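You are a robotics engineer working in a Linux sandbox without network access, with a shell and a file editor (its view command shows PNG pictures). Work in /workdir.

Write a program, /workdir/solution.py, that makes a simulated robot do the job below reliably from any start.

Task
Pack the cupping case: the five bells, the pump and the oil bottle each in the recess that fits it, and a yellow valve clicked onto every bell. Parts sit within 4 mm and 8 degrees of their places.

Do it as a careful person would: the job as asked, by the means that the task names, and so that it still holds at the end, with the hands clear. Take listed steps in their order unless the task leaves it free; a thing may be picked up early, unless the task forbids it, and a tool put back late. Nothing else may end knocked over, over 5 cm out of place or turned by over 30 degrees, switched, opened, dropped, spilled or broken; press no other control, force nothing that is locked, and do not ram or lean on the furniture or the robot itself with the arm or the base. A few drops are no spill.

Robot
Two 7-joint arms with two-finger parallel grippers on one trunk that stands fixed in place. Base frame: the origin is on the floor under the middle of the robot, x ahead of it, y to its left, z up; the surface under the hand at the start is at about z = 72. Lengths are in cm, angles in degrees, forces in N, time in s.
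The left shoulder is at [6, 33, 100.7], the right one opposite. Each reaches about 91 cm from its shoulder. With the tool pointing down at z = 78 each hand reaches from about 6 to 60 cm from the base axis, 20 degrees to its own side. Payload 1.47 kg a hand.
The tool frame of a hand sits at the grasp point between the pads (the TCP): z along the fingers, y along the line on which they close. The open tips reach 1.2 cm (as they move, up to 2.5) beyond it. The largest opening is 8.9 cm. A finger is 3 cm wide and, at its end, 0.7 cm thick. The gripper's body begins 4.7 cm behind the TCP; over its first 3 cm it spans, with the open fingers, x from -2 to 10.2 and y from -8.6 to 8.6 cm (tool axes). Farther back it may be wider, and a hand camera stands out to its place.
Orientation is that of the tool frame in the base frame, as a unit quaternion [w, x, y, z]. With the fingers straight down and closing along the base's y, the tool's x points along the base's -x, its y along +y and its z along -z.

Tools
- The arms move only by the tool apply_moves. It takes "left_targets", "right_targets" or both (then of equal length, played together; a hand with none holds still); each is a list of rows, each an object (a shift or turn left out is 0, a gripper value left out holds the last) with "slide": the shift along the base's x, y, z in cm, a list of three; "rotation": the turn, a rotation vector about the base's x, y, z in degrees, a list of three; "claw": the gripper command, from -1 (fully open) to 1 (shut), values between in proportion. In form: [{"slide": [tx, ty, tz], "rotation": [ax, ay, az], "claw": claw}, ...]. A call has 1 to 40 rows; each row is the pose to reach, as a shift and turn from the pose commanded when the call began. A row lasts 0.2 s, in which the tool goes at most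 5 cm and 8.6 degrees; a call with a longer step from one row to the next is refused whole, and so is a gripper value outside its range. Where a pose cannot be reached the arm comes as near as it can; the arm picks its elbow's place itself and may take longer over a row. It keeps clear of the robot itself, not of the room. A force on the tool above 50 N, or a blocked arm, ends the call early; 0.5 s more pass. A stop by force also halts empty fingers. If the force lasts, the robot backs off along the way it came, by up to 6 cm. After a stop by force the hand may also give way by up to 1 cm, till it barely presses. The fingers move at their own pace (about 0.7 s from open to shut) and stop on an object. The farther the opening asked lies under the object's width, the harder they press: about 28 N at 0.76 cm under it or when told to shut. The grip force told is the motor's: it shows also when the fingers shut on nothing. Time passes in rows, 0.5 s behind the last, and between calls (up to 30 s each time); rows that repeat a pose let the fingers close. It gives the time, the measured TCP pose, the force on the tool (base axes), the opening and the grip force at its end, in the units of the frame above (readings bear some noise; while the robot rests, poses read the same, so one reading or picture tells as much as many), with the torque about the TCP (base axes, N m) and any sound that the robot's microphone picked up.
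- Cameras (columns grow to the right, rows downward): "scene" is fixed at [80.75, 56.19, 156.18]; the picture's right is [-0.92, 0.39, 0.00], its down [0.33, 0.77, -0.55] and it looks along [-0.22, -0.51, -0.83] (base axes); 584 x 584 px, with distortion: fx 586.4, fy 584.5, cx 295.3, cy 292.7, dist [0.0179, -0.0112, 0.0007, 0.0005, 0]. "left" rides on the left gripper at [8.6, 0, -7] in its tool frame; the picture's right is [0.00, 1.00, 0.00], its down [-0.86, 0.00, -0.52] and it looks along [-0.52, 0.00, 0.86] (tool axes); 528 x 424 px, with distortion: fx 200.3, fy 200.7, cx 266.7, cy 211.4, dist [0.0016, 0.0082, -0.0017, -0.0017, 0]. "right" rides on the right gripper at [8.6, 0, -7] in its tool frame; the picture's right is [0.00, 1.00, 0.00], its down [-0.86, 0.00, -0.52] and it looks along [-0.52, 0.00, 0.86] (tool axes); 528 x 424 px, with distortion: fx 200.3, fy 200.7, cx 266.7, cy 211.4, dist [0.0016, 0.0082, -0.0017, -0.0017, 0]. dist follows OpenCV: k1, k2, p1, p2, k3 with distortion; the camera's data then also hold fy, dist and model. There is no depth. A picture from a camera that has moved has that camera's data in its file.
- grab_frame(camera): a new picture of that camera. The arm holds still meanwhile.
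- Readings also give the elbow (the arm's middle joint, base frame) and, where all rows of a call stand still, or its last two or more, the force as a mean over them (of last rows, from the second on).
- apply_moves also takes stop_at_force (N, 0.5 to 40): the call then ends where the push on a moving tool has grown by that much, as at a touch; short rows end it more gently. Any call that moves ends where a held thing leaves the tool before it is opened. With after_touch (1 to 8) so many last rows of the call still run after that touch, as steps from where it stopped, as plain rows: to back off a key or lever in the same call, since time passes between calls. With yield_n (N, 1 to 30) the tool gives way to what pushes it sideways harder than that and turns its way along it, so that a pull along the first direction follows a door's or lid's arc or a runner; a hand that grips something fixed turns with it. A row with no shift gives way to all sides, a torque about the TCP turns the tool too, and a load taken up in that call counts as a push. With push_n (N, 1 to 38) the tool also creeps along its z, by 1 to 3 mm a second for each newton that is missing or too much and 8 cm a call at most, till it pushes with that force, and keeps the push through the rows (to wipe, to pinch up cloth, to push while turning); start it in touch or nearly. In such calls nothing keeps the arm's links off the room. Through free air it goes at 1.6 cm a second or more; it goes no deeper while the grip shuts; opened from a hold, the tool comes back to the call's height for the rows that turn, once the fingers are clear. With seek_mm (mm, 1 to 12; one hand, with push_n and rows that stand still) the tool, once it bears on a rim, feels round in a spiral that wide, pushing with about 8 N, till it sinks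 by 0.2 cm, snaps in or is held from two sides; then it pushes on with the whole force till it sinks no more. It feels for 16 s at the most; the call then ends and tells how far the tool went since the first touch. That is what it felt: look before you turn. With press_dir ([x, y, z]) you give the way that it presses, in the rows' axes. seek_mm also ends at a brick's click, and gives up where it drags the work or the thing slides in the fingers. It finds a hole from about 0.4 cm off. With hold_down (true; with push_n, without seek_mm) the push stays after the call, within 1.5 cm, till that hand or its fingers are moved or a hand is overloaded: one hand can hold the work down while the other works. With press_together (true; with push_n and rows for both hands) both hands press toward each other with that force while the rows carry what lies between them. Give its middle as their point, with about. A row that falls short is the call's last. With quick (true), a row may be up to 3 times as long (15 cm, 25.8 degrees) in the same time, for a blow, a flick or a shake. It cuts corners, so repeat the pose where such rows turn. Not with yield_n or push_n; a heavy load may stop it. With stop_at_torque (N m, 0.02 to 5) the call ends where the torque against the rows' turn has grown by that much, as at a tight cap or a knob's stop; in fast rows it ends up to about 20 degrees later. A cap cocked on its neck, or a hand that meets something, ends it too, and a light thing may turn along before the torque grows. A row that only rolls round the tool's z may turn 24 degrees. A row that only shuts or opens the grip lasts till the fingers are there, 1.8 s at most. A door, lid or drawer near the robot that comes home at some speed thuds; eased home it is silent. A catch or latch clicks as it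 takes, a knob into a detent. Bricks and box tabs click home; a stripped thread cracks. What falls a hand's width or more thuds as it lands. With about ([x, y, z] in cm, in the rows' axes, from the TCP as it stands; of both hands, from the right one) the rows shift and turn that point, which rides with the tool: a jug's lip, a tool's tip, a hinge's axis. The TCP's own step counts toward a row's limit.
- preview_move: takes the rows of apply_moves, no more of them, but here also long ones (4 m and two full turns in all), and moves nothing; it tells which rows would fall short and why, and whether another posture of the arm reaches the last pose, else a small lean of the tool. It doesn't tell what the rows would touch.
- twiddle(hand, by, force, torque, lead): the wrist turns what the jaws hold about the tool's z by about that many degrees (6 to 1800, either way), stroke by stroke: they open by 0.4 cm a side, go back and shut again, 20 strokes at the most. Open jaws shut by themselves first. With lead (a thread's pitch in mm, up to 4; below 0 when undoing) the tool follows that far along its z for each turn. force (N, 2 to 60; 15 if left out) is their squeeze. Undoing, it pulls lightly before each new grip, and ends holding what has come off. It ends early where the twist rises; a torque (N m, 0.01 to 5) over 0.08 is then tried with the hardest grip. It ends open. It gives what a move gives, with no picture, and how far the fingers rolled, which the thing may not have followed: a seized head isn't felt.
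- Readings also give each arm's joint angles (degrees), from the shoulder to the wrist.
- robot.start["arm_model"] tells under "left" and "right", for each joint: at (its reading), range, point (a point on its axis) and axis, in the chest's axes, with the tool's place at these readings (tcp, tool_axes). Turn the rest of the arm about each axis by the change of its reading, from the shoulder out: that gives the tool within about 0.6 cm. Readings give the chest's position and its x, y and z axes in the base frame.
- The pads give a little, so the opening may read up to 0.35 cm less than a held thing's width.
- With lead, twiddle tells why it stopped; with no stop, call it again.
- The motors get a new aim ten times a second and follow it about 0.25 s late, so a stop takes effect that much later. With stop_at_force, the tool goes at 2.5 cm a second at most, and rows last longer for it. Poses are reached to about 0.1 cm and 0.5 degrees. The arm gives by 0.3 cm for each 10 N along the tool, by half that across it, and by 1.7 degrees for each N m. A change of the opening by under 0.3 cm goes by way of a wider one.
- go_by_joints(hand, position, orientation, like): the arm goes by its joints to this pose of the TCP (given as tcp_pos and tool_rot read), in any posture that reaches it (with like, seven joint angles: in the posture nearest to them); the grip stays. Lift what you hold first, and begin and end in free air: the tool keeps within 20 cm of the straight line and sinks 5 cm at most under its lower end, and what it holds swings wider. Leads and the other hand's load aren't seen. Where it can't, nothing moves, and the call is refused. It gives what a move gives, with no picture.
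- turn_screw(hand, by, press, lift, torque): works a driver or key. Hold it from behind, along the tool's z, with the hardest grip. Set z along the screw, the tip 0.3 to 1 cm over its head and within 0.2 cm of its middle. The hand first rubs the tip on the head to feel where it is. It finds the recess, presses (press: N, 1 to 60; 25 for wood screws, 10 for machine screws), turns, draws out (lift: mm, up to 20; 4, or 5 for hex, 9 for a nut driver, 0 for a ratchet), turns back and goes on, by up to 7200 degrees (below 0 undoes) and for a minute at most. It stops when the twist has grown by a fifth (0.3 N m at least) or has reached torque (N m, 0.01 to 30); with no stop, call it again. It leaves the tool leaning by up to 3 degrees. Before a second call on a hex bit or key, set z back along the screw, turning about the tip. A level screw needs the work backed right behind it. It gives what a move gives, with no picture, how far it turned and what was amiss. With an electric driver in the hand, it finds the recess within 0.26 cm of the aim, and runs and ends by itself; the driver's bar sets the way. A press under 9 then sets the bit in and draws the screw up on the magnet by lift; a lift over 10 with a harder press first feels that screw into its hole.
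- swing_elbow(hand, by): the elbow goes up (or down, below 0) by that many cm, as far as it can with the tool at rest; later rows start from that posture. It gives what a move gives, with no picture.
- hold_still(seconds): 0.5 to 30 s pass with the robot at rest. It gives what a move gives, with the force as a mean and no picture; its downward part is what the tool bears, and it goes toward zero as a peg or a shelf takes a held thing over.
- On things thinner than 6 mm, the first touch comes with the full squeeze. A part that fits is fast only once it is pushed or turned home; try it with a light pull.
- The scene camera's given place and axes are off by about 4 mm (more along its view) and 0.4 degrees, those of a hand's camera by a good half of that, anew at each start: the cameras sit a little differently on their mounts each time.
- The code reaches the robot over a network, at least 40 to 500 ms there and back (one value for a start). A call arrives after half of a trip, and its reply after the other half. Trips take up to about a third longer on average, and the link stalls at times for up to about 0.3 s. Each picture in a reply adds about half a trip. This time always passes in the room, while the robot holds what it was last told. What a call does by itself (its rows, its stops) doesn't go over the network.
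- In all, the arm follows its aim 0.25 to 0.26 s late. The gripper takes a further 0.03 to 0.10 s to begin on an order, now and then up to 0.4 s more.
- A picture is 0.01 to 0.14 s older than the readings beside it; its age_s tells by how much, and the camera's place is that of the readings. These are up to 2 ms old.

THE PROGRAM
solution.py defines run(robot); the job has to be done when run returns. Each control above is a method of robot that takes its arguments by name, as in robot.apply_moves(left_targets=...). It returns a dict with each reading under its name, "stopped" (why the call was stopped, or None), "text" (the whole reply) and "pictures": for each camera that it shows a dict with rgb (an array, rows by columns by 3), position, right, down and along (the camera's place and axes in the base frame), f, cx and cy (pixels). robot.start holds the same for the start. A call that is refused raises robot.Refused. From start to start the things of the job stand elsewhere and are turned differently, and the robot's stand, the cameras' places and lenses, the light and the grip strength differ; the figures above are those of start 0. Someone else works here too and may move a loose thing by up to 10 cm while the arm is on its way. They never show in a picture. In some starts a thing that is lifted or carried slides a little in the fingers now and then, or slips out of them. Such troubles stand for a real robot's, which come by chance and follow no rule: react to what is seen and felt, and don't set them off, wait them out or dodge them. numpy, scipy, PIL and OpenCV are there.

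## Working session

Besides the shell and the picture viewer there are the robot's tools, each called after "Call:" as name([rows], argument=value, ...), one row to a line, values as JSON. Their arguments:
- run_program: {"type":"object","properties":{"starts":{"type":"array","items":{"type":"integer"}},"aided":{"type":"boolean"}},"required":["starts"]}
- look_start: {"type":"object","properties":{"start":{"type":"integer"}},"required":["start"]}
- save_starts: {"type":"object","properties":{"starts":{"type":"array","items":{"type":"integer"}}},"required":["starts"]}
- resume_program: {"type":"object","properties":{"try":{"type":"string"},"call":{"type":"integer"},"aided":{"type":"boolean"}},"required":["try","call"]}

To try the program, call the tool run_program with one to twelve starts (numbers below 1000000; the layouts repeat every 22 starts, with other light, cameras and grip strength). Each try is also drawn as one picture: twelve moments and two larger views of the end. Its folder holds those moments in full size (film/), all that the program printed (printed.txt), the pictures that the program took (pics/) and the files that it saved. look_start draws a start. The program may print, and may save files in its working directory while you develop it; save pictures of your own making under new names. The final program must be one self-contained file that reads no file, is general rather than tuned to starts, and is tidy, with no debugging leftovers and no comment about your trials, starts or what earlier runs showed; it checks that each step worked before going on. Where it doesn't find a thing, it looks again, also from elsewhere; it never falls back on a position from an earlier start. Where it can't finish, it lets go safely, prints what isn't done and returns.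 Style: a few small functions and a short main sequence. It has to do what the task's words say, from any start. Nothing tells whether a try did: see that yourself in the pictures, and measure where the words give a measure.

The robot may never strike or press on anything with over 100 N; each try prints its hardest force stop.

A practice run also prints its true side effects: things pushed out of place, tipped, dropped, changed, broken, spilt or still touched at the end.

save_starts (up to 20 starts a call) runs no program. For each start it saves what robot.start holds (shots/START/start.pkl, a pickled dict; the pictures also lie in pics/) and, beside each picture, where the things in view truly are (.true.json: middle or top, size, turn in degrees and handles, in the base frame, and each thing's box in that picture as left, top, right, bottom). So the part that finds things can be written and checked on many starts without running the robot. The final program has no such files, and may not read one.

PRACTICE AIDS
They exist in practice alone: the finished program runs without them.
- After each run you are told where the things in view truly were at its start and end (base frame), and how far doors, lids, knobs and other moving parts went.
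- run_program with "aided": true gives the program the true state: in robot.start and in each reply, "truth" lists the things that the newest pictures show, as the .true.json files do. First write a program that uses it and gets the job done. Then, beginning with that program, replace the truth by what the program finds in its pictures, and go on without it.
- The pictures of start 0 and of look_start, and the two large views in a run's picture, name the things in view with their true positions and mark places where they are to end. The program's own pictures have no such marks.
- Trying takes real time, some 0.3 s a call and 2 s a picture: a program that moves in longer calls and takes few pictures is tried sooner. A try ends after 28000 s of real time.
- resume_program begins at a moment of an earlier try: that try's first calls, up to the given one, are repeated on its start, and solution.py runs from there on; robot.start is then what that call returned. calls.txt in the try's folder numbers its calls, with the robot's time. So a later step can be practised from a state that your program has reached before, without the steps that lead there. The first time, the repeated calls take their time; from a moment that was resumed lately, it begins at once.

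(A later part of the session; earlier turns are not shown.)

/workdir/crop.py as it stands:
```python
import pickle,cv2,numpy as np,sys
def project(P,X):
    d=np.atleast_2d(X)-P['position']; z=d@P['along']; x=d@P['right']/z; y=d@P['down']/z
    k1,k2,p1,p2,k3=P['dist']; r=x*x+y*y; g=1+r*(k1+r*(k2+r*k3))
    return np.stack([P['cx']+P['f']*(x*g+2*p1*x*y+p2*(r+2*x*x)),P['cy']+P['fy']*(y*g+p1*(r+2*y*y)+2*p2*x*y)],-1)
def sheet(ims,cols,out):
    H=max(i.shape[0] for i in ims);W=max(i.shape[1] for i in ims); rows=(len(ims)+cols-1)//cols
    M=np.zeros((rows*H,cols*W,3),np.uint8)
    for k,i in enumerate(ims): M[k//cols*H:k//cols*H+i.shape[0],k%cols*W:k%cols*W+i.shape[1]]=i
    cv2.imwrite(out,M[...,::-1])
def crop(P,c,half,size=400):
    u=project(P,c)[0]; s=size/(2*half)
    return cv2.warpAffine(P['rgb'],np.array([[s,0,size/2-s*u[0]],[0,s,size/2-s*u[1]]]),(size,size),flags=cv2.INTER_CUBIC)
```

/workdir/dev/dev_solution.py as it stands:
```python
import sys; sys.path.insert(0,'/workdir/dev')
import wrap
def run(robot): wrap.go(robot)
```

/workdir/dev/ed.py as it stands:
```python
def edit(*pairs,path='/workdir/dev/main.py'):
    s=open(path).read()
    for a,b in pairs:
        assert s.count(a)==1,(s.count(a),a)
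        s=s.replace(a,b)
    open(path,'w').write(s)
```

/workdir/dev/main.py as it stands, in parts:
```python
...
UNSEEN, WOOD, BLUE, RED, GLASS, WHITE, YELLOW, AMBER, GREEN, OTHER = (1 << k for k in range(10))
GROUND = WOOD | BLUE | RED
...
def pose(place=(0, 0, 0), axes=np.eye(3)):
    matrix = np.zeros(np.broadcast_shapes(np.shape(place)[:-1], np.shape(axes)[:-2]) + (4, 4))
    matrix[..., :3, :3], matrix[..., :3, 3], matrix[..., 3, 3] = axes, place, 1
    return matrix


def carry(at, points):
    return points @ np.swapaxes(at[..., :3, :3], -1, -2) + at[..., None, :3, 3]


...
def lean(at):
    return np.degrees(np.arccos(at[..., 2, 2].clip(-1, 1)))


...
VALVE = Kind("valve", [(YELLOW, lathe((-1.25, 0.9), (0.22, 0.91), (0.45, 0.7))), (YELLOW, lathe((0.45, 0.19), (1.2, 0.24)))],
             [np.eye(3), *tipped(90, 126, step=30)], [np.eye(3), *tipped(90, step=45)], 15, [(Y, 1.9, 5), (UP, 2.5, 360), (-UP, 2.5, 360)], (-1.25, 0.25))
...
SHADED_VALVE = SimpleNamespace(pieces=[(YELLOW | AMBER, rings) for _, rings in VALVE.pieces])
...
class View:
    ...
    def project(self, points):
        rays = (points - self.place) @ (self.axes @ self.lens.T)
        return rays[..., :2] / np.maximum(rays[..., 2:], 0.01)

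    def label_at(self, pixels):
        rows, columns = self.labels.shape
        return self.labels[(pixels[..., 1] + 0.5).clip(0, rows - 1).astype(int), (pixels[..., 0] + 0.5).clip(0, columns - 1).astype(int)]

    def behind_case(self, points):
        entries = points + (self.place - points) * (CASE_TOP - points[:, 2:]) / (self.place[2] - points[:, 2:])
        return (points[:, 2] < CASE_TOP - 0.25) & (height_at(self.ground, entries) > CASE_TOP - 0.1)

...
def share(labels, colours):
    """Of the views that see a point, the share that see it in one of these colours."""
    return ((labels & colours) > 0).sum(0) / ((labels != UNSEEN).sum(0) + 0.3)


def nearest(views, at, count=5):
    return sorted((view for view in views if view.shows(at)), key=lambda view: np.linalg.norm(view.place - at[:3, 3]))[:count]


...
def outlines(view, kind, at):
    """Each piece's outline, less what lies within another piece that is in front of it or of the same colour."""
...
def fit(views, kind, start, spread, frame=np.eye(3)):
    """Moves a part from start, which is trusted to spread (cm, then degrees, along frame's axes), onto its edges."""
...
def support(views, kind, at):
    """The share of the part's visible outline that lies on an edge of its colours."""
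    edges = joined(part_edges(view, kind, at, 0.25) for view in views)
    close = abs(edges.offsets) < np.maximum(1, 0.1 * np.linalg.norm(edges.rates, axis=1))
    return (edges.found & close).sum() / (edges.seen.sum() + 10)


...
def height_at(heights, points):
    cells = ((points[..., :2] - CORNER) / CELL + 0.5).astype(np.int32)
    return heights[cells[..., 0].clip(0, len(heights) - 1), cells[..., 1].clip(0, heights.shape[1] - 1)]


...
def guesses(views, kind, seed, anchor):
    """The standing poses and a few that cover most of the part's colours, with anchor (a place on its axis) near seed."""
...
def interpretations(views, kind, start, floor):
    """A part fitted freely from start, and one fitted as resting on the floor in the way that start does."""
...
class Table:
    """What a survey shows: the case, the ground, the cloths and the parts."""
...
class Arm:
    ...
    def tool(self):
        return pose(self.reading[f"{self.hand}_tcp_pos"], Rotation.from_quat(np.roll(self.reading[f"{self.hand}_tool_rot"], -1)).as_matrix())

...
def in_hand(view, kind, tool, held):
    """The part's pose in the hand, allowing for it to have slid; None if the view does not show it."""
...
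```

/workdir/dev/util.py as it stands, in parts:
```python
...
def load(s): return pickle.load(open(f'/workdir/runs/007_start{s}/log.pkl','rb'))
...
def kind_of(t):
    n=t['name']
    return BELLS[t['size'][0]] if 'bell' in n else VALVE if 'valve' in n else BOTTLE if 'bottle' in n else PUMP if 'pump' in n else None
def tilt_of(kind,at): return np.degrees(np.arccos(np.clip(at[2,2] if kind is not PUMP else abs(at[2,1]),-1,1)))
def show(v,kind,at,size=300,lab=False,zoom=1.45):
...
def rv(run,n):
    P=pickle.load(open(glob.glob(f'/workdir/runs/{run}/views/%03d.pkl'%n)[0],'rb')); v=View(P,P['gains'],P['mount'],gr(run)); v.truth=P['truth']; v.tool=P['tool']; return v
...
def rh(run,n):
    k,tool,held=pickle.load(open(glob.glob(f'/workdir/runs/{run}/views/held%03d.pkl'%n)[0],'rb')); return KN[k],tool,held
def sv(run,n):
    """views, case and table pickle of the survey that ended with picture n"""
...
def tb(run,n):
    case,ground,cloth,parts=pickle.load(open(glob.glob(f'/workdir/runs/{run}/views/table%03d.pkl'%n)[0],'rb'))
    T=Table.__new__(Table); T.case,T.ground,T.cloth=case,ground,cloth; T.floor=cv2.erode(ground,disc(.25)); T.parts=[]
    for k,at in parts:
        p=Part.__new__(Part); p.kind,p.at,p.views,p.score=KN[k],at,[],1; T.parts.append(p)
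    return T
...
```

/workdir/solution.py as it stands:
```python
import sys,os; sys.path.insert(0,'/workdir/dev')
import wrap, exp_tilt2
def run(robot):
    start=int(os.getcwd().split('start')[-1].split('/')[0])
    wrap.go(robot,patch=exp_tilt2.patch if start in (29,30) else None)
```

View /tmp/a.png

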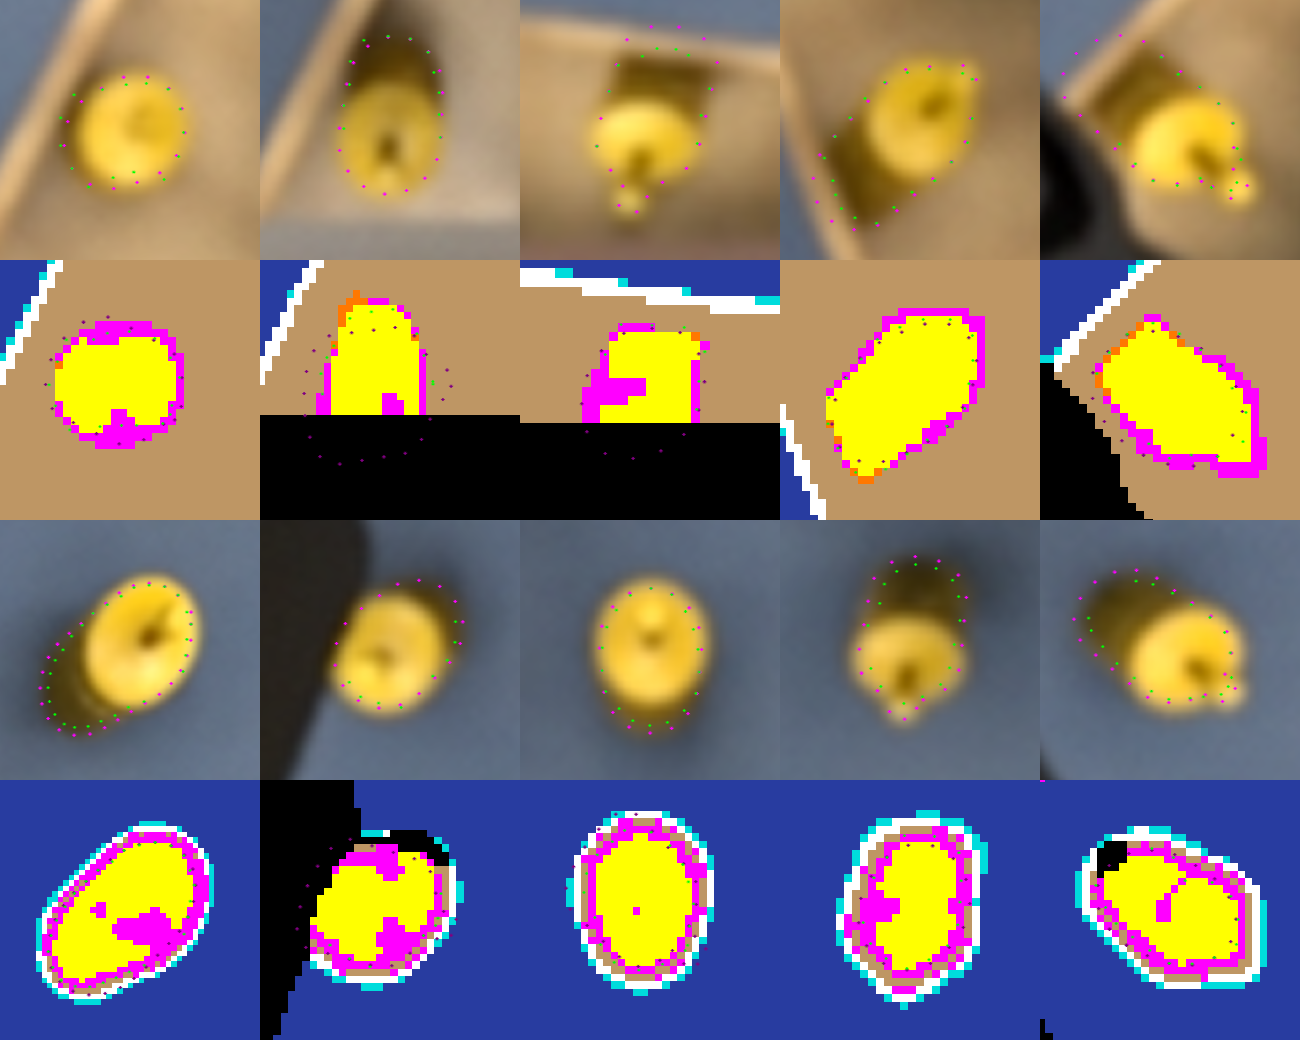

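```bash
cd /workdir/dev; cat > t12.py <<'E'
# dataset of loose valves: nearest views (cropped by reference), candidates and truth
from util import *
import os,copy
out=[]
for d in sorted(glob.glob('/workdir/runs/01[0-8]_*'))[int(sys.argv[1])::2]:
    run=os.path.basename(d)
    for f in sorted(glob.glob(d+'/views/table*.pkl')):
        n=int(f[-7:-4]); T=tb(run,n); loose=[p for p in T.parts if p.kind is VALVE and p.at[2,3]<79]
        if not loose or n<12: continue
        V,case=sv(run,n); TT=[t for v in V for t in (v.truth or []) if 'valve' in t['name']]
        if not TT: continue
        for p in loose:
            t=min(TT,key=lambda t:np.linalg.norm(t['centre']-p.at[:3,3]))
            seed=np.array(t['centre']); near=nearest(V,pose(seed)); C=[]
            for start in guesses(near,VALVE,seed,0):
                free,rest=interpretations(near,VALVE,start,T.floor); C+=[('free',free.at,free.score),('rest',rest.at,rest.score)]
            out.append((run,n,t,lean(p.at),C))
    print(run,len(out),flush=True)
pickle.dump(out,open(f'/workdir/dev/valves{sys.argv[1]}.pkl','wb'))
E
(python t12.py 0 > /tmp/v0 2>&1 & python t12.py 1 > /tmp/v1 2>&1; wait); tail -n2 /tmp/v0 /tmp/v1; cat > t13.py <<'E'
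from util import *
D=pickle.load(open('valves0.pkl','rb'))+pickle.load(open('valves1.pkl','rb'))
print(Counter(int(round(t['tilt'],-1)) for _,_,t,_,_ in D))
R=[]
for run,n,t,l,C in D:
    ok=[s for k,at,s in C if abs(lean(at)-t['tilt'])<15]; bad=[(s,k,round(float(lean(at)))) for k,at,s in C if abs(lean(at)-t['tilt'])>=15]
    R.append((round(max(ok,default=0)-max(bad)[0],2),run,n,t['tilt'],round(max(ok,default=0),2),max(bad)[1:],t['centre']))
for r in sorted(R)[:22]: print(*r)
print(np.percentile([r[0] for r in R],[0,1,5,25,50]))
E
python t13.py
```

```text
==> /tmp/v0 <==
018_start30 93
018_start53 104

==> /tmp/v1 <==
018_start29 141
018_start31 146
Counter({0: 213, 90: 28, 130: 9})
-0.09 012_start18 13 0 0.6 ('rest', 126) [36.2, -4.2, 73.2]
-0.06 011_start18 13 0 0.58 ('rest', 126) [36.2, -4.2, 73.2]
-0.06 018_start53 41 0 0.49 ('rest', 126) [63.0, -18.3, 74.1]
-0.02 014_start30 58 0 0.52 ('rest', 126) [69.8, -12.6, 74.1]
-0.01 010_start1 32 0 0.59 ('rest', 126) [50.2, 6.3, 74.1]
0.01 014_start36 13 0 0.52 ('rest', 90) [72.9, -16.1, 74.1]
0.02 012_start18 55 90 0.73 ('rest', 0) [43.5, -7.4, 72.9]
0.03 011_start18 13 126 0.56 ('rest', 90) [66.7, -35.5, 72.9]
0.03 011_start6 13 0 0.43 ('rest', 126) [55.1, -25.0, 74.1]
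0.04 010_start1 32 90 0.69 ('rest', 126) [44.5, 19.8, 72.9]
0.04 011_start18 13 90 0.67 ('rest', 0) [43.5, -7.4, 72.9]
0.04 011_start6 13 0 0.5 ('rest', 90) [63.7, -25.7, 74.1]
0.04 012_start10 13 0 0.57 ('rest', 90) [52.8, -22.4, 74.1]
0.04 018_start53 13 0 0.57 ('rest', 126) [59.2, -29.2, 73.2]
0.04 018_start53 13 90 0.7 ('rest', 126) [43.8, 9.6, 72.9]
0.05 012_start13 13 0 0.57 ('rest', 126) [51.7, -16.3, 74.1]
0.05 012_start21 13 0 0.63 ('rest', 90) [65.1, -19.3, 73.2]
0.05 018_start53 41 0 0.63 ('rest', 126) [59.2, -29.2, 73.2]
0.06 010_start4 13 126 0.54 ('rest', 0) [55.0, -36.0, 72.9]
0.06 010_start4 53 126 0.59 ('rest', 0) [55.0, -36.0, 72.9]
0.06 012_start13 13 0 0.56 ('rest', 126) [61.7, -11.2, 74.1]
0.06 012_start18 55 90 0.69 ('rest', 126) [38.5, 5.7, 72.9]
[-0.09 -0.04  0.04  0.1   0.15]
```

```bash
cd /workdir/dev; cat > t14.py <<'E'
from util import *
from itertools import groupby
D=pickle.load(open(f'valves{sys.argv[1]}.pkl','rb')); out=[]
DS=(-.35,-.25,-.15,.1,.15,.2,.3)
for (run,n),G in groupby(D,key=lambda d:d[:2]):
    V,case=sv(run,n)
    for _,_,t,l,C in G:
        near=nearest(V,pose(np.array(t['centre']))); F=[]
        for k,at,s in C:
            L=[]
            for v in near:
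                px=v.lens[0,0]/((at[:3,3]-v.place)@v.axes[:,2])
                for col,p,nn in outlines(v,VALVE,at):
                    l=np.array([v.label_at(v.project(p)+nn*d*px) for d in DS]); l[:,v.behind_case(p)]=UNSEEN; L.append(l)
            F.append((k,float(lean(at)),s,np.hstack(L)))
        out.append((run,n,t,F))
pickle.dump(out,open(f'feat{sys.argv[1]}.pkl','wb'))
E
(python t14.py 0 & python t14.py 1; wait); cat > t15.py <<'E'
from util import *
D=pickle.load(open('feat0.pkl','rb'))+pickle.load(open('feat1.pkl','rb'))
DS=(-.35,-.25,-.15,.1,.15,.2,.3)
def ev(f,verbose=0):
    R=[]
    for run,n,t,F in D:
        S=[(f(s,L,l),l) for k,l,s,L in F]
        ok=max([s for s,l in S if abs(l-t['tilt'])<15],default=-1); bad=max((s,l) for s,l in S if abs(l-t['tilt'])>=15)
        R.append((round(ok-bad[0],2),run,n,t['tilt'],round(ok,2),round(bad[1]),t['centre']))
    if verbose:
        for r in sorted(R)[:verbose]: print('   ',*r)
    m=np.array([r[0] for r in R]); up=np.array([r[3]<20 for r in R])
    return 'up',np.percentile(m[up],[0,1,5,25,50]),'lying',np.percentile(m[~up],[0,5,25,50]),'okscore',np.percentile([r[4] for r in R],[0,5,50])
if __name__=='__main__':
  print('base',*ev(lambda s,L,l:s))
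  for o in (3,4,5,6):
    print('spill',DS[o],*ev(lambda s,L,l:s-share(L[o],YELLOW)))
  for i in (0,1,2):
    for o in (3,4,5):
        print('in/out',DS[i],DS[o],*ev(lambda s,L,l:s-share(L[o],YELLOW)-share(L[i],GROUND|WHITE|GLASS)))
  for o in (4,5,6):
    print('in/out+other',DS[o],*ev(lambda s,L,l:s-share(L[o],YELLOW|OTHER)-share(L[1],GROUND|WHITE|GLASS)))
E
python t15.py
```

```text
base up [-0.09 -0.06  0.05  0.11  0.16] lying [0.02 0.04 0.07 0.11] okscore [0.38 0.5  0.7 ]
spill 0.1 up [-0.04  0.    0.08  0.14  0.19] lying [0.   0.04 0.13 0.2 ] okscore [0.34 0.45 0.67]
spill 0.15 up [-0.05 -0.03  0.07  0.13  0.18] lying [-0.01  0.05  0.13  0.19] okscore [0.38 0.48 0.69]
spill 0.2 up [-0.06 -0.02  0.06  0.12  0.16] lying [0.03 0.05 0.12 0.19] okscore [0.38 0.49 0.69]
spill 0.3 up [-0.07 -0.02  0.06  0.12  0.16] lying [0.01 0.03 0.1  0.15] okscore [0.38 0.5  0.7 ]
in/out -0.35 0.1 up [-0.14  0.02  0.13  0.22  0.28] lying [-0.02  0.07  0.14  0.2 ] okscore [0.   0.4  0.67]
in/out -0.35 0.15 up [-0.14  0.    0.12  0.2   0.27] lying [0.   0.04 0.13 0.2 ] okscore [0.   0.43 0.68]
in/out -0.35 0.2 up [-0.15 -0.03  0.12  0.19  0.25] lying [0.03 0.05 0.12 0.19] okscore [0.   0.45 0.69]
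in/out -0.25 0.1 up [-0.13  0.01  0.15  0.25  0.31] lying [-0.02  0.07  0.16  0.23] okscore [0.03 0.39 0.66]
in/out -0.25 0.15 up [-0.13 -0.01  0.14  0.24  0.29] lying [0.   0.06 0.14 0.21] okscore [0.03 0.42 0.68]
in/out -0.25 0.2 up [-0.14 -0.04  0.13  0.23  0.28] lying [0.03 0.05 0.13 0.2 ] okscore [0.03 0.44 0.69]
in/out -0.15 0.1 up [-0.07  0.    0.15  0.27  0.34] lying [0.05 0.1  0.19 0.24] okscore [0.02 0.36 0.64]
in/out -0.15 0.15 up [-0.08  0.    0.14  0.25  0.33] lying [0.07 0.09 0.17 0.23] okscore [0.02 0.37 0.66]
in/out -0.15 0.2 up [-0.11 -0.01  0.14  0.24  0.32] lying [0.04 0.07 0.16 0.22] okscore [0.02 0.39 0.66]
in/out+other 0.15 up [-0.18 -0.12  0.06  0.19  0.26] lying [-0.03  0.03  0.15  0.18] okscore [-0.33  0.11  0.42]
in/out+other 0.2 up [-0.19 -0.07  0.1   0.23  0.31] lying [-0.02  0.09  0.16  0.22] okscore [-0.18  0.24  0.54]
in/out+other 0.3 up [-0.13  0.03  0.15  0.27  0.32] lying [0.03 0.06 0.14 0.21] okscore [-0.01  0.41  0.65]
```

```bash
cd /workdir/dev; cat > t2.py <<'E'
from t15 import *
print(*ev(lambda s,L,l:s-share(L[4],YELLOW)-share(L[2],GROUND|WHITE|GLASS),6))
f=lambda s,L,l:s-share(L[4],YELLOW)-share(L[2],GROUND|WHITE|GLASS)
low=sorted((round(max([f(s,L,l) for k,l,s,L in F if abs(l-t['tilt'])<15],default=-1),2),run,n,t['centre'],t['tilt']) for run,n,t,F in D)[:8]
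for l in low: print(l)
print('ground',*ev(lambda s,L,l:s-share(L[4],YELLOW)-share(L[2],GROUND),5))
print('yellow in',*ev(lambda s,L,l:s-share(L[4],YELLOW)+.5*(share(L[2],YELLOW)-1),5))
for w in (.5,1,2): print('h126',w,*ev(lambda s,L,l:s-w*share(L[4],YELLOW)-share(L[2],GROUND)-.05*(l>110)-.03*(l>20),3))
E
python t2.py
```

```text
    -0.08 012_start18 13 0 0.46 126 [36.2, -4.2, 73.2]
    -0.07 011_start18 13 0 0.4 126 [36.2, -4.2, 73.2]
    0.0 014_start30 58 0 0.34 126 [69.8, -12.6, 74.1]
    -0.0 018_start53 41 0 0.37 126 [63.0, -18.3, 74.1]
    0.06 018_start53 41 0 0.39 126 [59.2, -29.2, 73.2]
    0.07 011_start18 13 90 0.6 0 [43.5, -7.4, 72.9]
up [-0.08  0.    0.14  0.25  0.33] lying [0.07 0.09 0.17 0.23] okscore [0.02 0.37 0.66]
(0.02, '014_start29', 13, [70.8, -18.7, 74.1], 0)
(0.02, '018_start29', 13, [70.8, -18.7, 74.1], 0)
(0.03, '014_start7', 13, [70.8, -18.7, 74.1], 0)
(0.04, '012_start7', 13, [70.8, -18.7, 74.1], 0)
(0.26, '014_start30', 13, [46.8, -18.3, 74.1], 0)
(0.32, '011_start6', 13, [55.1, -25.0, 74.1], 0)
(0.32, '018_start30', 13, [46.8, -18.3, 74.1], 0)
(0.33, '011_start6', 47, [55.1, -25.0, 74.1], 0)
    -0.1 014_start30 58 0 0.34 126 [69.8, -12.6, 74.1]
    -0.07 018_start53 41 0 0.39 126 [63.0, -18.3, 74.1]
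    -0.0 012_start18 13 0 0.59 126 [36.2, -4.2, 73.2]
    0.01 011_start18 13 0 0.54 126 [36.2, -4.2, 73.2]
    0.02 014_start30 58 0 0.42 126 [61.4, 23.8, 74.1]
ground up [-0.1   0.    0.1   0.2   0.27] lying [0.07 0.09 0.17 0.23] okscore [0.32 0.39 0.66]
    -0.08 014_start30 58 0 0.21 126 [69.8, -12.6, 74.1]
    -0.08 018_start53 41 0 0.2 126 [63.0, -18.3, 74.1]
    -0.06 010_start1 32 0 0.35 126 [50.2, 6.3, 74.1]
    -0.06 012_start18 13 0 0.44 126 [36.2, -4.2, 73.2]
    0.01 011_start18 13 0 0.43 126 [36.2, -4.2, 73.2]
yellow in up [-0.08 -0.06  0.07  0.15  0.23] lying [0.04 0.06 0.14 0.22] okscore [0.04 0.18 0.52]
    -0.02 014_start30 58 0 0.35 126 [69.8, -12.6, 74.1]
    0.0 018_start53 41 0 0.39 126 [63.0, -18.3, 74.1]
    0.02 011_start18 13 90 0.59 0 [43.5, -7.4, 72.9]
h126 0.5 up [-0.02  0.04  0.16  0.25  0.31] lying [0.02 0.03 0.13 0.2 ] okscore [0.32 0.39 0.66]
    -0.02 014_start30 58 0 0.34 126 [69.8, -12.6, 74.1]
    0.01 018_start53 41 0 0.39 126 [63.0, -18.3, 74.1]
    0.02 010_start4 13 126 0.36 0 [55.0, -36.0, 72.9]
h126 1 up [-0.02  0.08  0.16  0.25  0.32] lying [0.02 0.04 0.15 0.22] okscore [0.31 0.38 0.65]
    -0.03 014_start30 58 0 0.33 126 [69.8, -12.6, 74.1]
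    -0.01 011_start18 13 126 0.15 90 [66.7, -35.5, 72.9]
    0.0 010_start4 13 126 0.3 0 [55.0, -36.0, 72.9]
h126 2 up [-0.03  0.11  0.17  0.26  0.34] lying [-0.01  0.06  0.19  0.3 ] okscore [0.15 0.35 0.63]
```

```bash
cd /workdir/dev; cat > t2.py <<'E'
from util import *
rows=[]
for run,n,c in (('012_start7',13,[70.8,-18.7,74.15]),('012_start18',13,[36.2,-4.2,73.25]),('014_start30',58,[69.8,-12.6,74.15])):
    V,case=sv(run,n); at=pose(c); near=nearest(V,at)
    right=fit(near,VALVE,at,[1,1,.02,.3,.3,20]); print(right[:3,3],[(v.hand,round(float(support([v],VALVE,right)),2)) for v in near])
    rows+=[np.hstack([show(v,VALVE,right,200,zoom=1.9) for v in near]),np.hstack([show(v,VALVE,right,200,lab=True,zoom=1.9) for v in near])]
cv2.imwrite('/tmp/a.png',np.vstack([np.pad(r,((0,0),(0,1000-r.shape[1]),(0,0))) for r in rows])[...,::-1])
E
python t2.py
```

```text
[ 70.78 -18.63  74.15] [('right', 0.33), ('right', 0.27), ('right', 0.63), ('left', 0.14), ('left', 0.16)]
[36.16 -4.11 73.25] [('left', 0.58), ('right', 0.46), ('left', 0.51), ('right', 0.38), ('right', 0.14)]
[ 69.82 -12.53  74.15] [('right', 0.33), ('right', 0.25), ('right', 0.49), ('left', 0.32), ('right', 0.31)]
```

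View /tmp/a.png

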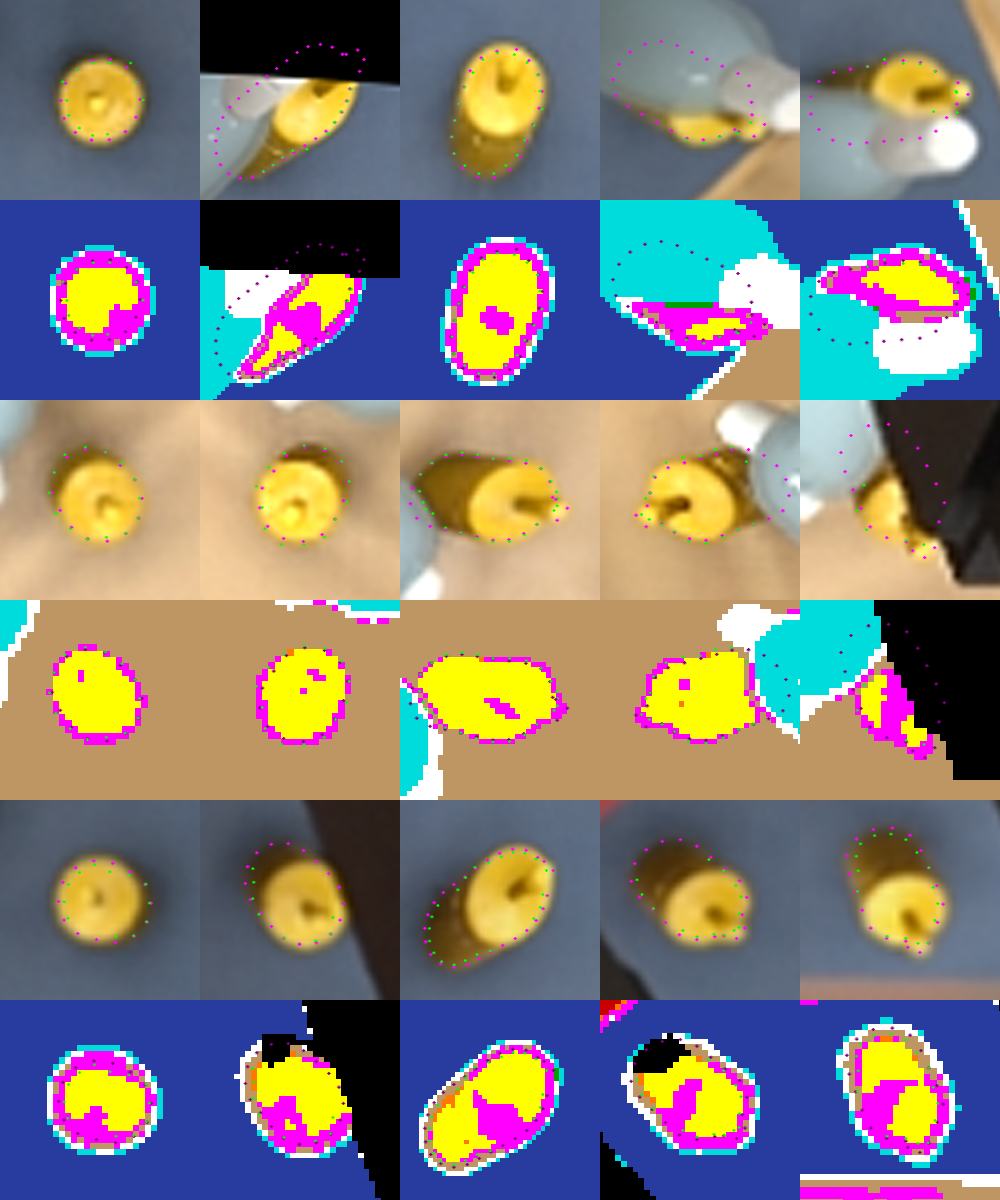

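```bash
cd /workdir/dev; cat > t16.py <<'E'
# variant test: python t16.py NAME 'old' 'new'
import sys,pickle,types
src=open('main.py').read()
for a,b in zip(sys.argv[2::2],sys.argv[3::2]): assert a in src; src=src.replace(a,b)
m=types.ModuleType('main'); exec(src,m.__dict__); sys.modules['main']=m
from util import *
from itertools import groupby
D=pickle.load(open('valves0.pkl','rb'))+pickle.load(open('valves1.pkl','rb')); out=[]; E=[]
DS=(-.35,-.25,-.15,.1,.15,.2,.3)
for (run,n),G in groupby(D,key=lambda d:d[:2]):
    V,case=sv(run,n); T=tb(run,n)
    for _,_,t,l,_ in G:
        seed=np.array(t['centre']); near=nearest(V,pose(seed)); F=[]
        C=[p for start in guesses(near,VALVE,seed,0) for p in interpretations(near,VALVE,start,T.floor)]
        for p in C:
            L=[]; at=p.at
            for v in near:
                px=v.lens[0,0]/((at[:3,3]-v.place)@v.axes[:,2])
                for col,q,nn in outlines(v,VALVE,at):
                    l=np.array([v.label_at(v.project(q)+nn*d*px) for d in DS]); l[:,v.behind_case(q)]=UNSEEN; L.append(l)
            F.append(('',float(lean(at)),p.score,np.hstack(L)))
        out.append((run,n,t,F)); E.append(max(C,key=lambda p:p.score).at[:3,3]-seed)
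pickle.dump(out,open(f'feat_{sys.argv[1]}.pkl','wb'))
import t15; t15.D=out; ev=t15.ev; print(sys.argv[1:],'err',np.std(E,0),np.abs(E).max(0))
print('base',*ev(lambda s,L,l:s))
for o in (4,5,6): print('ground',DS[o],*ev(lambda s,L,l:s-share(L[o],YELLOW)-share(L[2],GROUND),2))
E
OLD='YELLOW: (red > 0.1) & (red < 0.42) & (blue < -0.85),'
(python t16.py a "$OLD" 'YELLOW: (red > 0.05) & (red < 0.42) & (blue < np.maximum(-0.85, -0.4 - 1.6 * red)),' > /tmp/va 2>&1 & python t16.py b "$OLD" 'YELLOW: (red > 0.05) & (red < 0.42) & (blue < np.maximum(-0.85, -0.27 - 1.6 * red)),' > /tmp/vb 2>&1; wait); cat /tmp/va /tmp/vb
```

```text
['a', 'YELLOW: (red > 0.1) & (red < 0.42) & (blue < -0.85),', 'YELLOW: (red > 0.05) & (red < 0.42) & (blue < np.maximum(-0.85, -0.4 - 1.6 * red)),'] err [0.07 0.06 0.04] [0.37 0.48 0.3 ]
base up [-0.07 -0.02  0.06  0.13  0.17] lying [0.01 0.03 0.08 0.11] okscore [0.45 0.59 0.76]
    -0.03 014_start30 58 0 0.5 126 [69.8, -12.6, 74.1]
    0.03 012_start18 13 0 0.62 126 [36.2, -4.2, 73.2]
ground 0.15 up [-0.03  0.04  0.13  0.23  0.31] lying [0.05 0.06 0.17 0.24] okscore [0.32 0.44 0.71]
    -0.03 014_start30 58 0 0.51 126 [69.8, -12.6, 74.1]
    0.01 012_start18 13 0 0.62 126 [36.2, -4.2, 73.2]
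ground 0.2 up [-0.03  0.02  0.12  0.23  0.3 ] lying [0.03 0.08 0.16 0.23] okscore [0.38 0.48 0.73]
    -0.03 012_start18 13 0 0.62 126 [36.2, -4.2, 73.2]
    -0.03 014_start30 58 0 0.52 126 [69.8, -12.6, 74.1]
ground 0.3 up [-0.03 -0.    0.1   0.21  0.28] lying [-0.01  0.09  0.15  0.19] okscore [0.42 0.52 0.73]
['b', 'YELLOW: (red > 0.1) & (red < 0.42) & (blue < -0.85),', 'YELLOW: (red > 0.05) & (red < 0.42) & (blue < np.maximum(-0.85, -0.27 - 1.6 * red)),'] err [0.06 0.06 0.05] [0.38 0.32 0.3 ]
base up [-0.13 -0.02  0.04  0.11  0.16] lying [0.03 0.04 0.08 0.12] okscore [0.44 0.59 0.77]
    -0.08 012_start18 13 0 0.51 126 [36.2, -4.2, 73.2]
    -0.05 010_start4 13 126 0.15 0 [55.0, -36.0, 72.9]
ground 0.15 up [-0.08  0.04  0.1   0.23  0.3 ] lying [-0.05  0.08  0.18  0.26] okscore [0.09 0.36 0.64]
    -0.08 012_start18 13 0 0.54 126 [36.2, -4.2, 73.2]
    -0.03 011_start18 13 0 0.52 126 [36.2, -4.2, 73.2]
ground 0.2 up [-0.08  0.06  0.12  0.24  0.3 ] lying [0.02 0.09 0.19 0.24] okscore [0.26 0.42 0.7 ]
    -0.11 012_start18 13 0 0.55 126 [36.2, -4.2, 73.2]
    -0.03 011_start18 13 0 0.57 126 [36.2, -4.2, 73.2]
ground 0.3 up [-0.11  0.05  0.11  0.22  0.27] lying [0.08 0.1  0.17 0.24] okscore [0.42 0.49 0.73]
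```

```bash
cd /workdir/dev; python - <<'E'
from ed import edit
edit(
("YELLOW: (red > 0.1) & (red < 0.42) & (blue < -0.85),","YELLOW: (red > 0.05) & (red < 0.42) & (blue < np.maximum(-0.85, -0.4 - 1.6 * red)),"),
('''    def label_at(self, pixels):''','''    def pixels_per_cm(self, at):
        return self.lens[0, 0] / max(5, (at[:3, 3] - self.place) @ self.axes[:, 2])

    def label_at(self, pixels):'''),
("    pixels = max(2, round(reach * view.lens[0, 0] / max(5, (at[:3, 3] - view.place) @ view.axes[:, 2])))\n","    pixels = max(2, round(reach * view.pixels_per_cm(at)))\n"),
('''@cache
def case_outline():''','''def mismatch(views, kind, at):
    """The share of the part's visible outline that has ground just inside it or the part's colours just outside."""
    marks = []
    for view in views:
        for colours, points, normals in outlines(view, kind, at):
            inside, outside = (view.label_at(view.project(points) + step * view.pixels_per_cm(at) * normals) for step in (-0.15, 0.2))
            marks += list(((inside & GROUND) | (outside & colours))[(inside != UNSEEN) & ~view.behind_case(points)])
    return np.count_nonzero(marks) / (len(marks) + 1)


@cache
def case_outline():'''),
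('''        """A valve's outline tells little of a lean, and on level ground it cannot keep one."""
        level = np.ptp(height_at(floor, carry(at, kind.points))) == 0
        return 0.2 * (kind is VALVE and level and abs(lean(kind.rests) - lean(at)).min() > 3)
''','''        """A valve's edges alone tell little of how it lies. It mostly stands, and on level ground it cannot keep a lean."""
        if kind is not VALVE:
            return 0
        level = np.ptp(height_at(floor, carry(at, kind.points))) == 0
        return mismatch(views, kind, at) + 0.04 * (lean(at) > 45) + 0.2 * (level and abs(lean(kind.rests) - lean(at)).min() > 3)
'''))
E
cat > t17.py <<'E'
# regression of the whole survey on stored runs
from util import *
import os
E=[]; S=[]
for d in sorted(glob.glob('/workdir/runs/%s_*'%(sys.argv[2] if len(sys.argv)>2 else '01[0-8]')))[int(sys.argv[1])::2]:
    run=os.path.basename(d); fs=sorted(glob.glob(d+'/views/table*.pkl'))
    for f in fs if run[:3] not in('014',) else fs[1:]:
        n=int(f[-7:-4]); V,case=sv(run,n); TT={}
        for v in V:
            for t in v.truth or []:
                if 'centre' in t and kind_of(t): TT[t['name'],tuple(np.round(np.array(t['centre'])/1.).astype(int))]=t
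        if not TT: continue
        T=Table(V,case); notes=[]
        for p in T.parts:
            t=min([t for t in TT.values() if kind_of(t) is p.kind],key=lambda t:np.linalg.norm(t['centre']-p.at[:3,3])); e=np.linalg.norm(t['centre']-p.at[:3,3]); tl=tilt_of(p.kind,p.at)
            if e>.35 or abs(tl-t['tilt'])>(5 if p.at[2,3]>80 else 10): notes.append('%s %s e%.2f t%.0f/%s s%.2f'%(p.kind.name,p.at[:3,3],e,tl,t['tilt'],p.score))
            if p.kind is VALVE: S.append((p.score,p.at[2,3]>80,tl if t['tilt']<3 else 0,p.at[2,3]-t['centre'][2]))
        if len(T.parts)!=12 or notes: print(run,n,len(T.parts),notes,flush=True)
S=np.array(S); print('loose',np.percentile(S[S[:,1]==0,0],[0,2,10,50]),'on',np.percentile(S[S[:,1]==1,0],[0,2,10,50]),'lean',np.percentile(S[S[:,1]==1,2],[50,90,98,100]),'dz',np.percentile(S[S[:,1]==1,3],[0,50,98,100]))
E
(python t17.py 0 > /tmp/va 2>&1 & python t17.py 1 > /tmp/vb 2>&1; wait); cat /tmp/va /tmp/vb
```

```text
Still running in the background as job /tmp/bash_jobs.1000/5f6653b1c300 (pid 2152).
```

```bash
cat /tmp/va /tmp/vb | cut -c1-330
```

```text
loose [0.42 0.48 0.58 0.72] on [0.78 0.8  0.83 0.89] lean [0.99 2.39 3.37 4.72] dz [-0.02  0.09  0.2   0.24]
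010_start4 13 12 ['valve [ 54.86 -36.15  72.9 ] e0.20 t90/126 s0.49']
012_start21 13 12 ['valve [ 65.   -19.36  73.56] e0.37 t2/0 s0.56']
loose [0.4  0.44 0.55 0.73] on [0.76 0.8  0.84 0.89] lean [1.17 2.21 3.05 4.38] dz [-0.04  0.09  0.21  0.25]
```

```bash
cd /workdir/dev; cat > t8.py <<'E'
from util import *
import os
R={}
for d in sorted(glob.glob('/workdir/runs/%s_*'%sys.argv[1])):
    run=os.path.basename(d)
    for f in sorted(glob.glob(d+'/views/held*.pkl')):
        n=int(f[-7:-4]); kind,tool,held=rh(run,n); v=rv(run,n)
        if kind is not VALVE: continue
        T=[t for t in v.truth or [] if 'centre' in t and kind_of(t) is kind]
        if not T: continue
        t=min(T,key=lambda t:np.linalg.norm(t['centre']-(tool@held)[:3,3])); r=in_hand(v,kind,tool,held); at=tool@(held if r is None else r)
        s=max(support([v],k,at) for k in (VALVE,SHADED_VALVE)); e=at[:3,3]-t['centre']
        if r is None or s<.36 or abs(e).max()>.2 or abs(lean(at)-t['tilt'])>5: print(run,n,'NONE' if r is None else '',e,'t%.0f/%s s%.2f'%(lean(at),t['tilt'],s),'nominal err',(tool@held)[:3,3]-t['centre'])
        R.setdefault(kind.name,[]).append([*e,s])
for k,r in R.items(): r=np.array(r); print(k,len(r),r.mean(0),r.std(0),np.percentile(r[:,3],[0,5,25,50]))
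E
python t8.py '01[0-8]'
```

```text
010_start4 62  [-0.   -0.03  0.1 ] t0/10 s0.60 nominal err [ 0.03 -0.04  0.08]
011_start12 48  [-0.1  -0.02 -0.06] t90/84 s0.43 nominal err [-0.05 -0.01 -0.12]
011_start15 61  [-0.02 -0.04  0.1 ] t1/9 s0.62 nominal err [ 0.01 -0.03  0.09]
011_start2 48  [-0.04 -0.06 -0.09] t1/9 s0.59 nominal err [-0.01 -0.04 -0.11]
011_start5 48  [ 0.12  0.07 -0.1 ] t0/11 s0.59 nominal err [ 0.18  0.1  -0.13]
012_start10 51  [-0.16  0.1  -0.22] t1/1 s0.60 nominal err [-0.07  0.08 -0.28]
012_start10 54  [-0.03 -0.01 -0.11] t0/11 s0.57 nominal err [-0.05 -0.02 -0.1 ]
012_start11 92  [0.08 0.   0.04] t0/6 s0.59 nominal err [ 0.13 -0.03 -0.65]
012_start13 63  [0.02 0.13 0.08] t1/10 s0.66 nominal err [0.04 0.15 0.07]
012_start18 67  [-0.09  0.14 -0.27] t90/87 s0.72 nominal err [-0.14  0.19 -0.29]
012_start20 43  [ 0.01 -0.07  0.1 ] t0/9 s0.54 nominal err [ 0.02 -0.08  0.09]
012_start21 55  [ 0.07 -0.01  0.09] t0/6 s0.55 nominal err [0.16 0.08 0.05]
017_start44 42  [ 0.01 -0.04 -0.3 ] t1/4 s0.40 nominal err [ 0.07 -0.05 -0.32]
018_start53 58  [-0.01  0.16  0.04] t1/3 s0.35 nominal err [-0.    0.17  0.1 ]
018_start53 65  [ 0.07  0.48 -0.23] t90/36 s0.28 nominal err [ 0.07  0.35 -0.25]
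018_start53 66  [ 0.18  0.11 -0.42] t130/4 s0.28 nominal err [ 0.07  0.03 -0.34]
018_start53 72 NONE [ 0.05 -0.3  -0.23] t90/36 s0.04 nominal err [ 0.05 -0.3  -0.23]
018_start53 73 NONE [-0.15 -0.14 -0.39] t115/11 s0.08 nominal err [-0.15 -0.14 -0.39]
valve 174 [-0.04  0.   -0.04  0.58] [0.07 0.07 0.08 0.09] [0.04 0.44 0.55 0.6 ]
```

```bash
cd /workdir; for r in 011_start15:61 011_start2:48 011_start5:48 012_start10:54 012_start13:63 012_start20:43; do grep -B14 "picture ${r#*:}$" runs/${r%:*}/log.txt | grep "seen" | cut -c1-120; done; cd dev; python - <<'E'
from ed import edit
edit(("if best.score > 0.25 else None","if best.score > 0.31 else None"))
E
cd ..; cp dev/dev_solution.py solution.py; grep -h "in hand" runs/01[0-8]*/log.txt | grep -v "valve\|NOT" | sed 's/|.*//' | awk '{print $NF,$3,$4}' | sort | head -5
```

```text
  seen valve [ 42.98 -17.33  73.38] t9 ERR [-0.02  0.07  0.18] true t0 y106.0 s0.68
  seen valve [ 69.86 -13.26  74.28] t9 ERR [-0.04  0.04  0.18] true t0 y-54.0 s0.69
  seen valve [ 55.66 -11.8   74.14] t10 ERR [0.06 0.1  0.04] true t0 y12.0 s0.69
  seen valve [ 52.82 -22.42  74.15] t11 ERR [ 0.02 -0.02  0.05] true t0 y131.0 s0.52
  seen valve [ 51.73 -16.09  74.28] t9 ERR [0.03 0.21 0.18] true t0 y21.0 s0.65
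  seen valve [53.88 -1.28 74.  ] t9 ERR [-0.02  0.02 -0.1 ] true t0 y49.0 s0.68
  seen valve [53.97 -1.27 74.27] t9 ERR [0.07 0.03 0.17] true t0 y49.0 s0.69
s0.51 oil bottle
s0.55 oil bottle
s0.55 oil bottle
s0.56 oil bottle
s0.58 oil bottle
```

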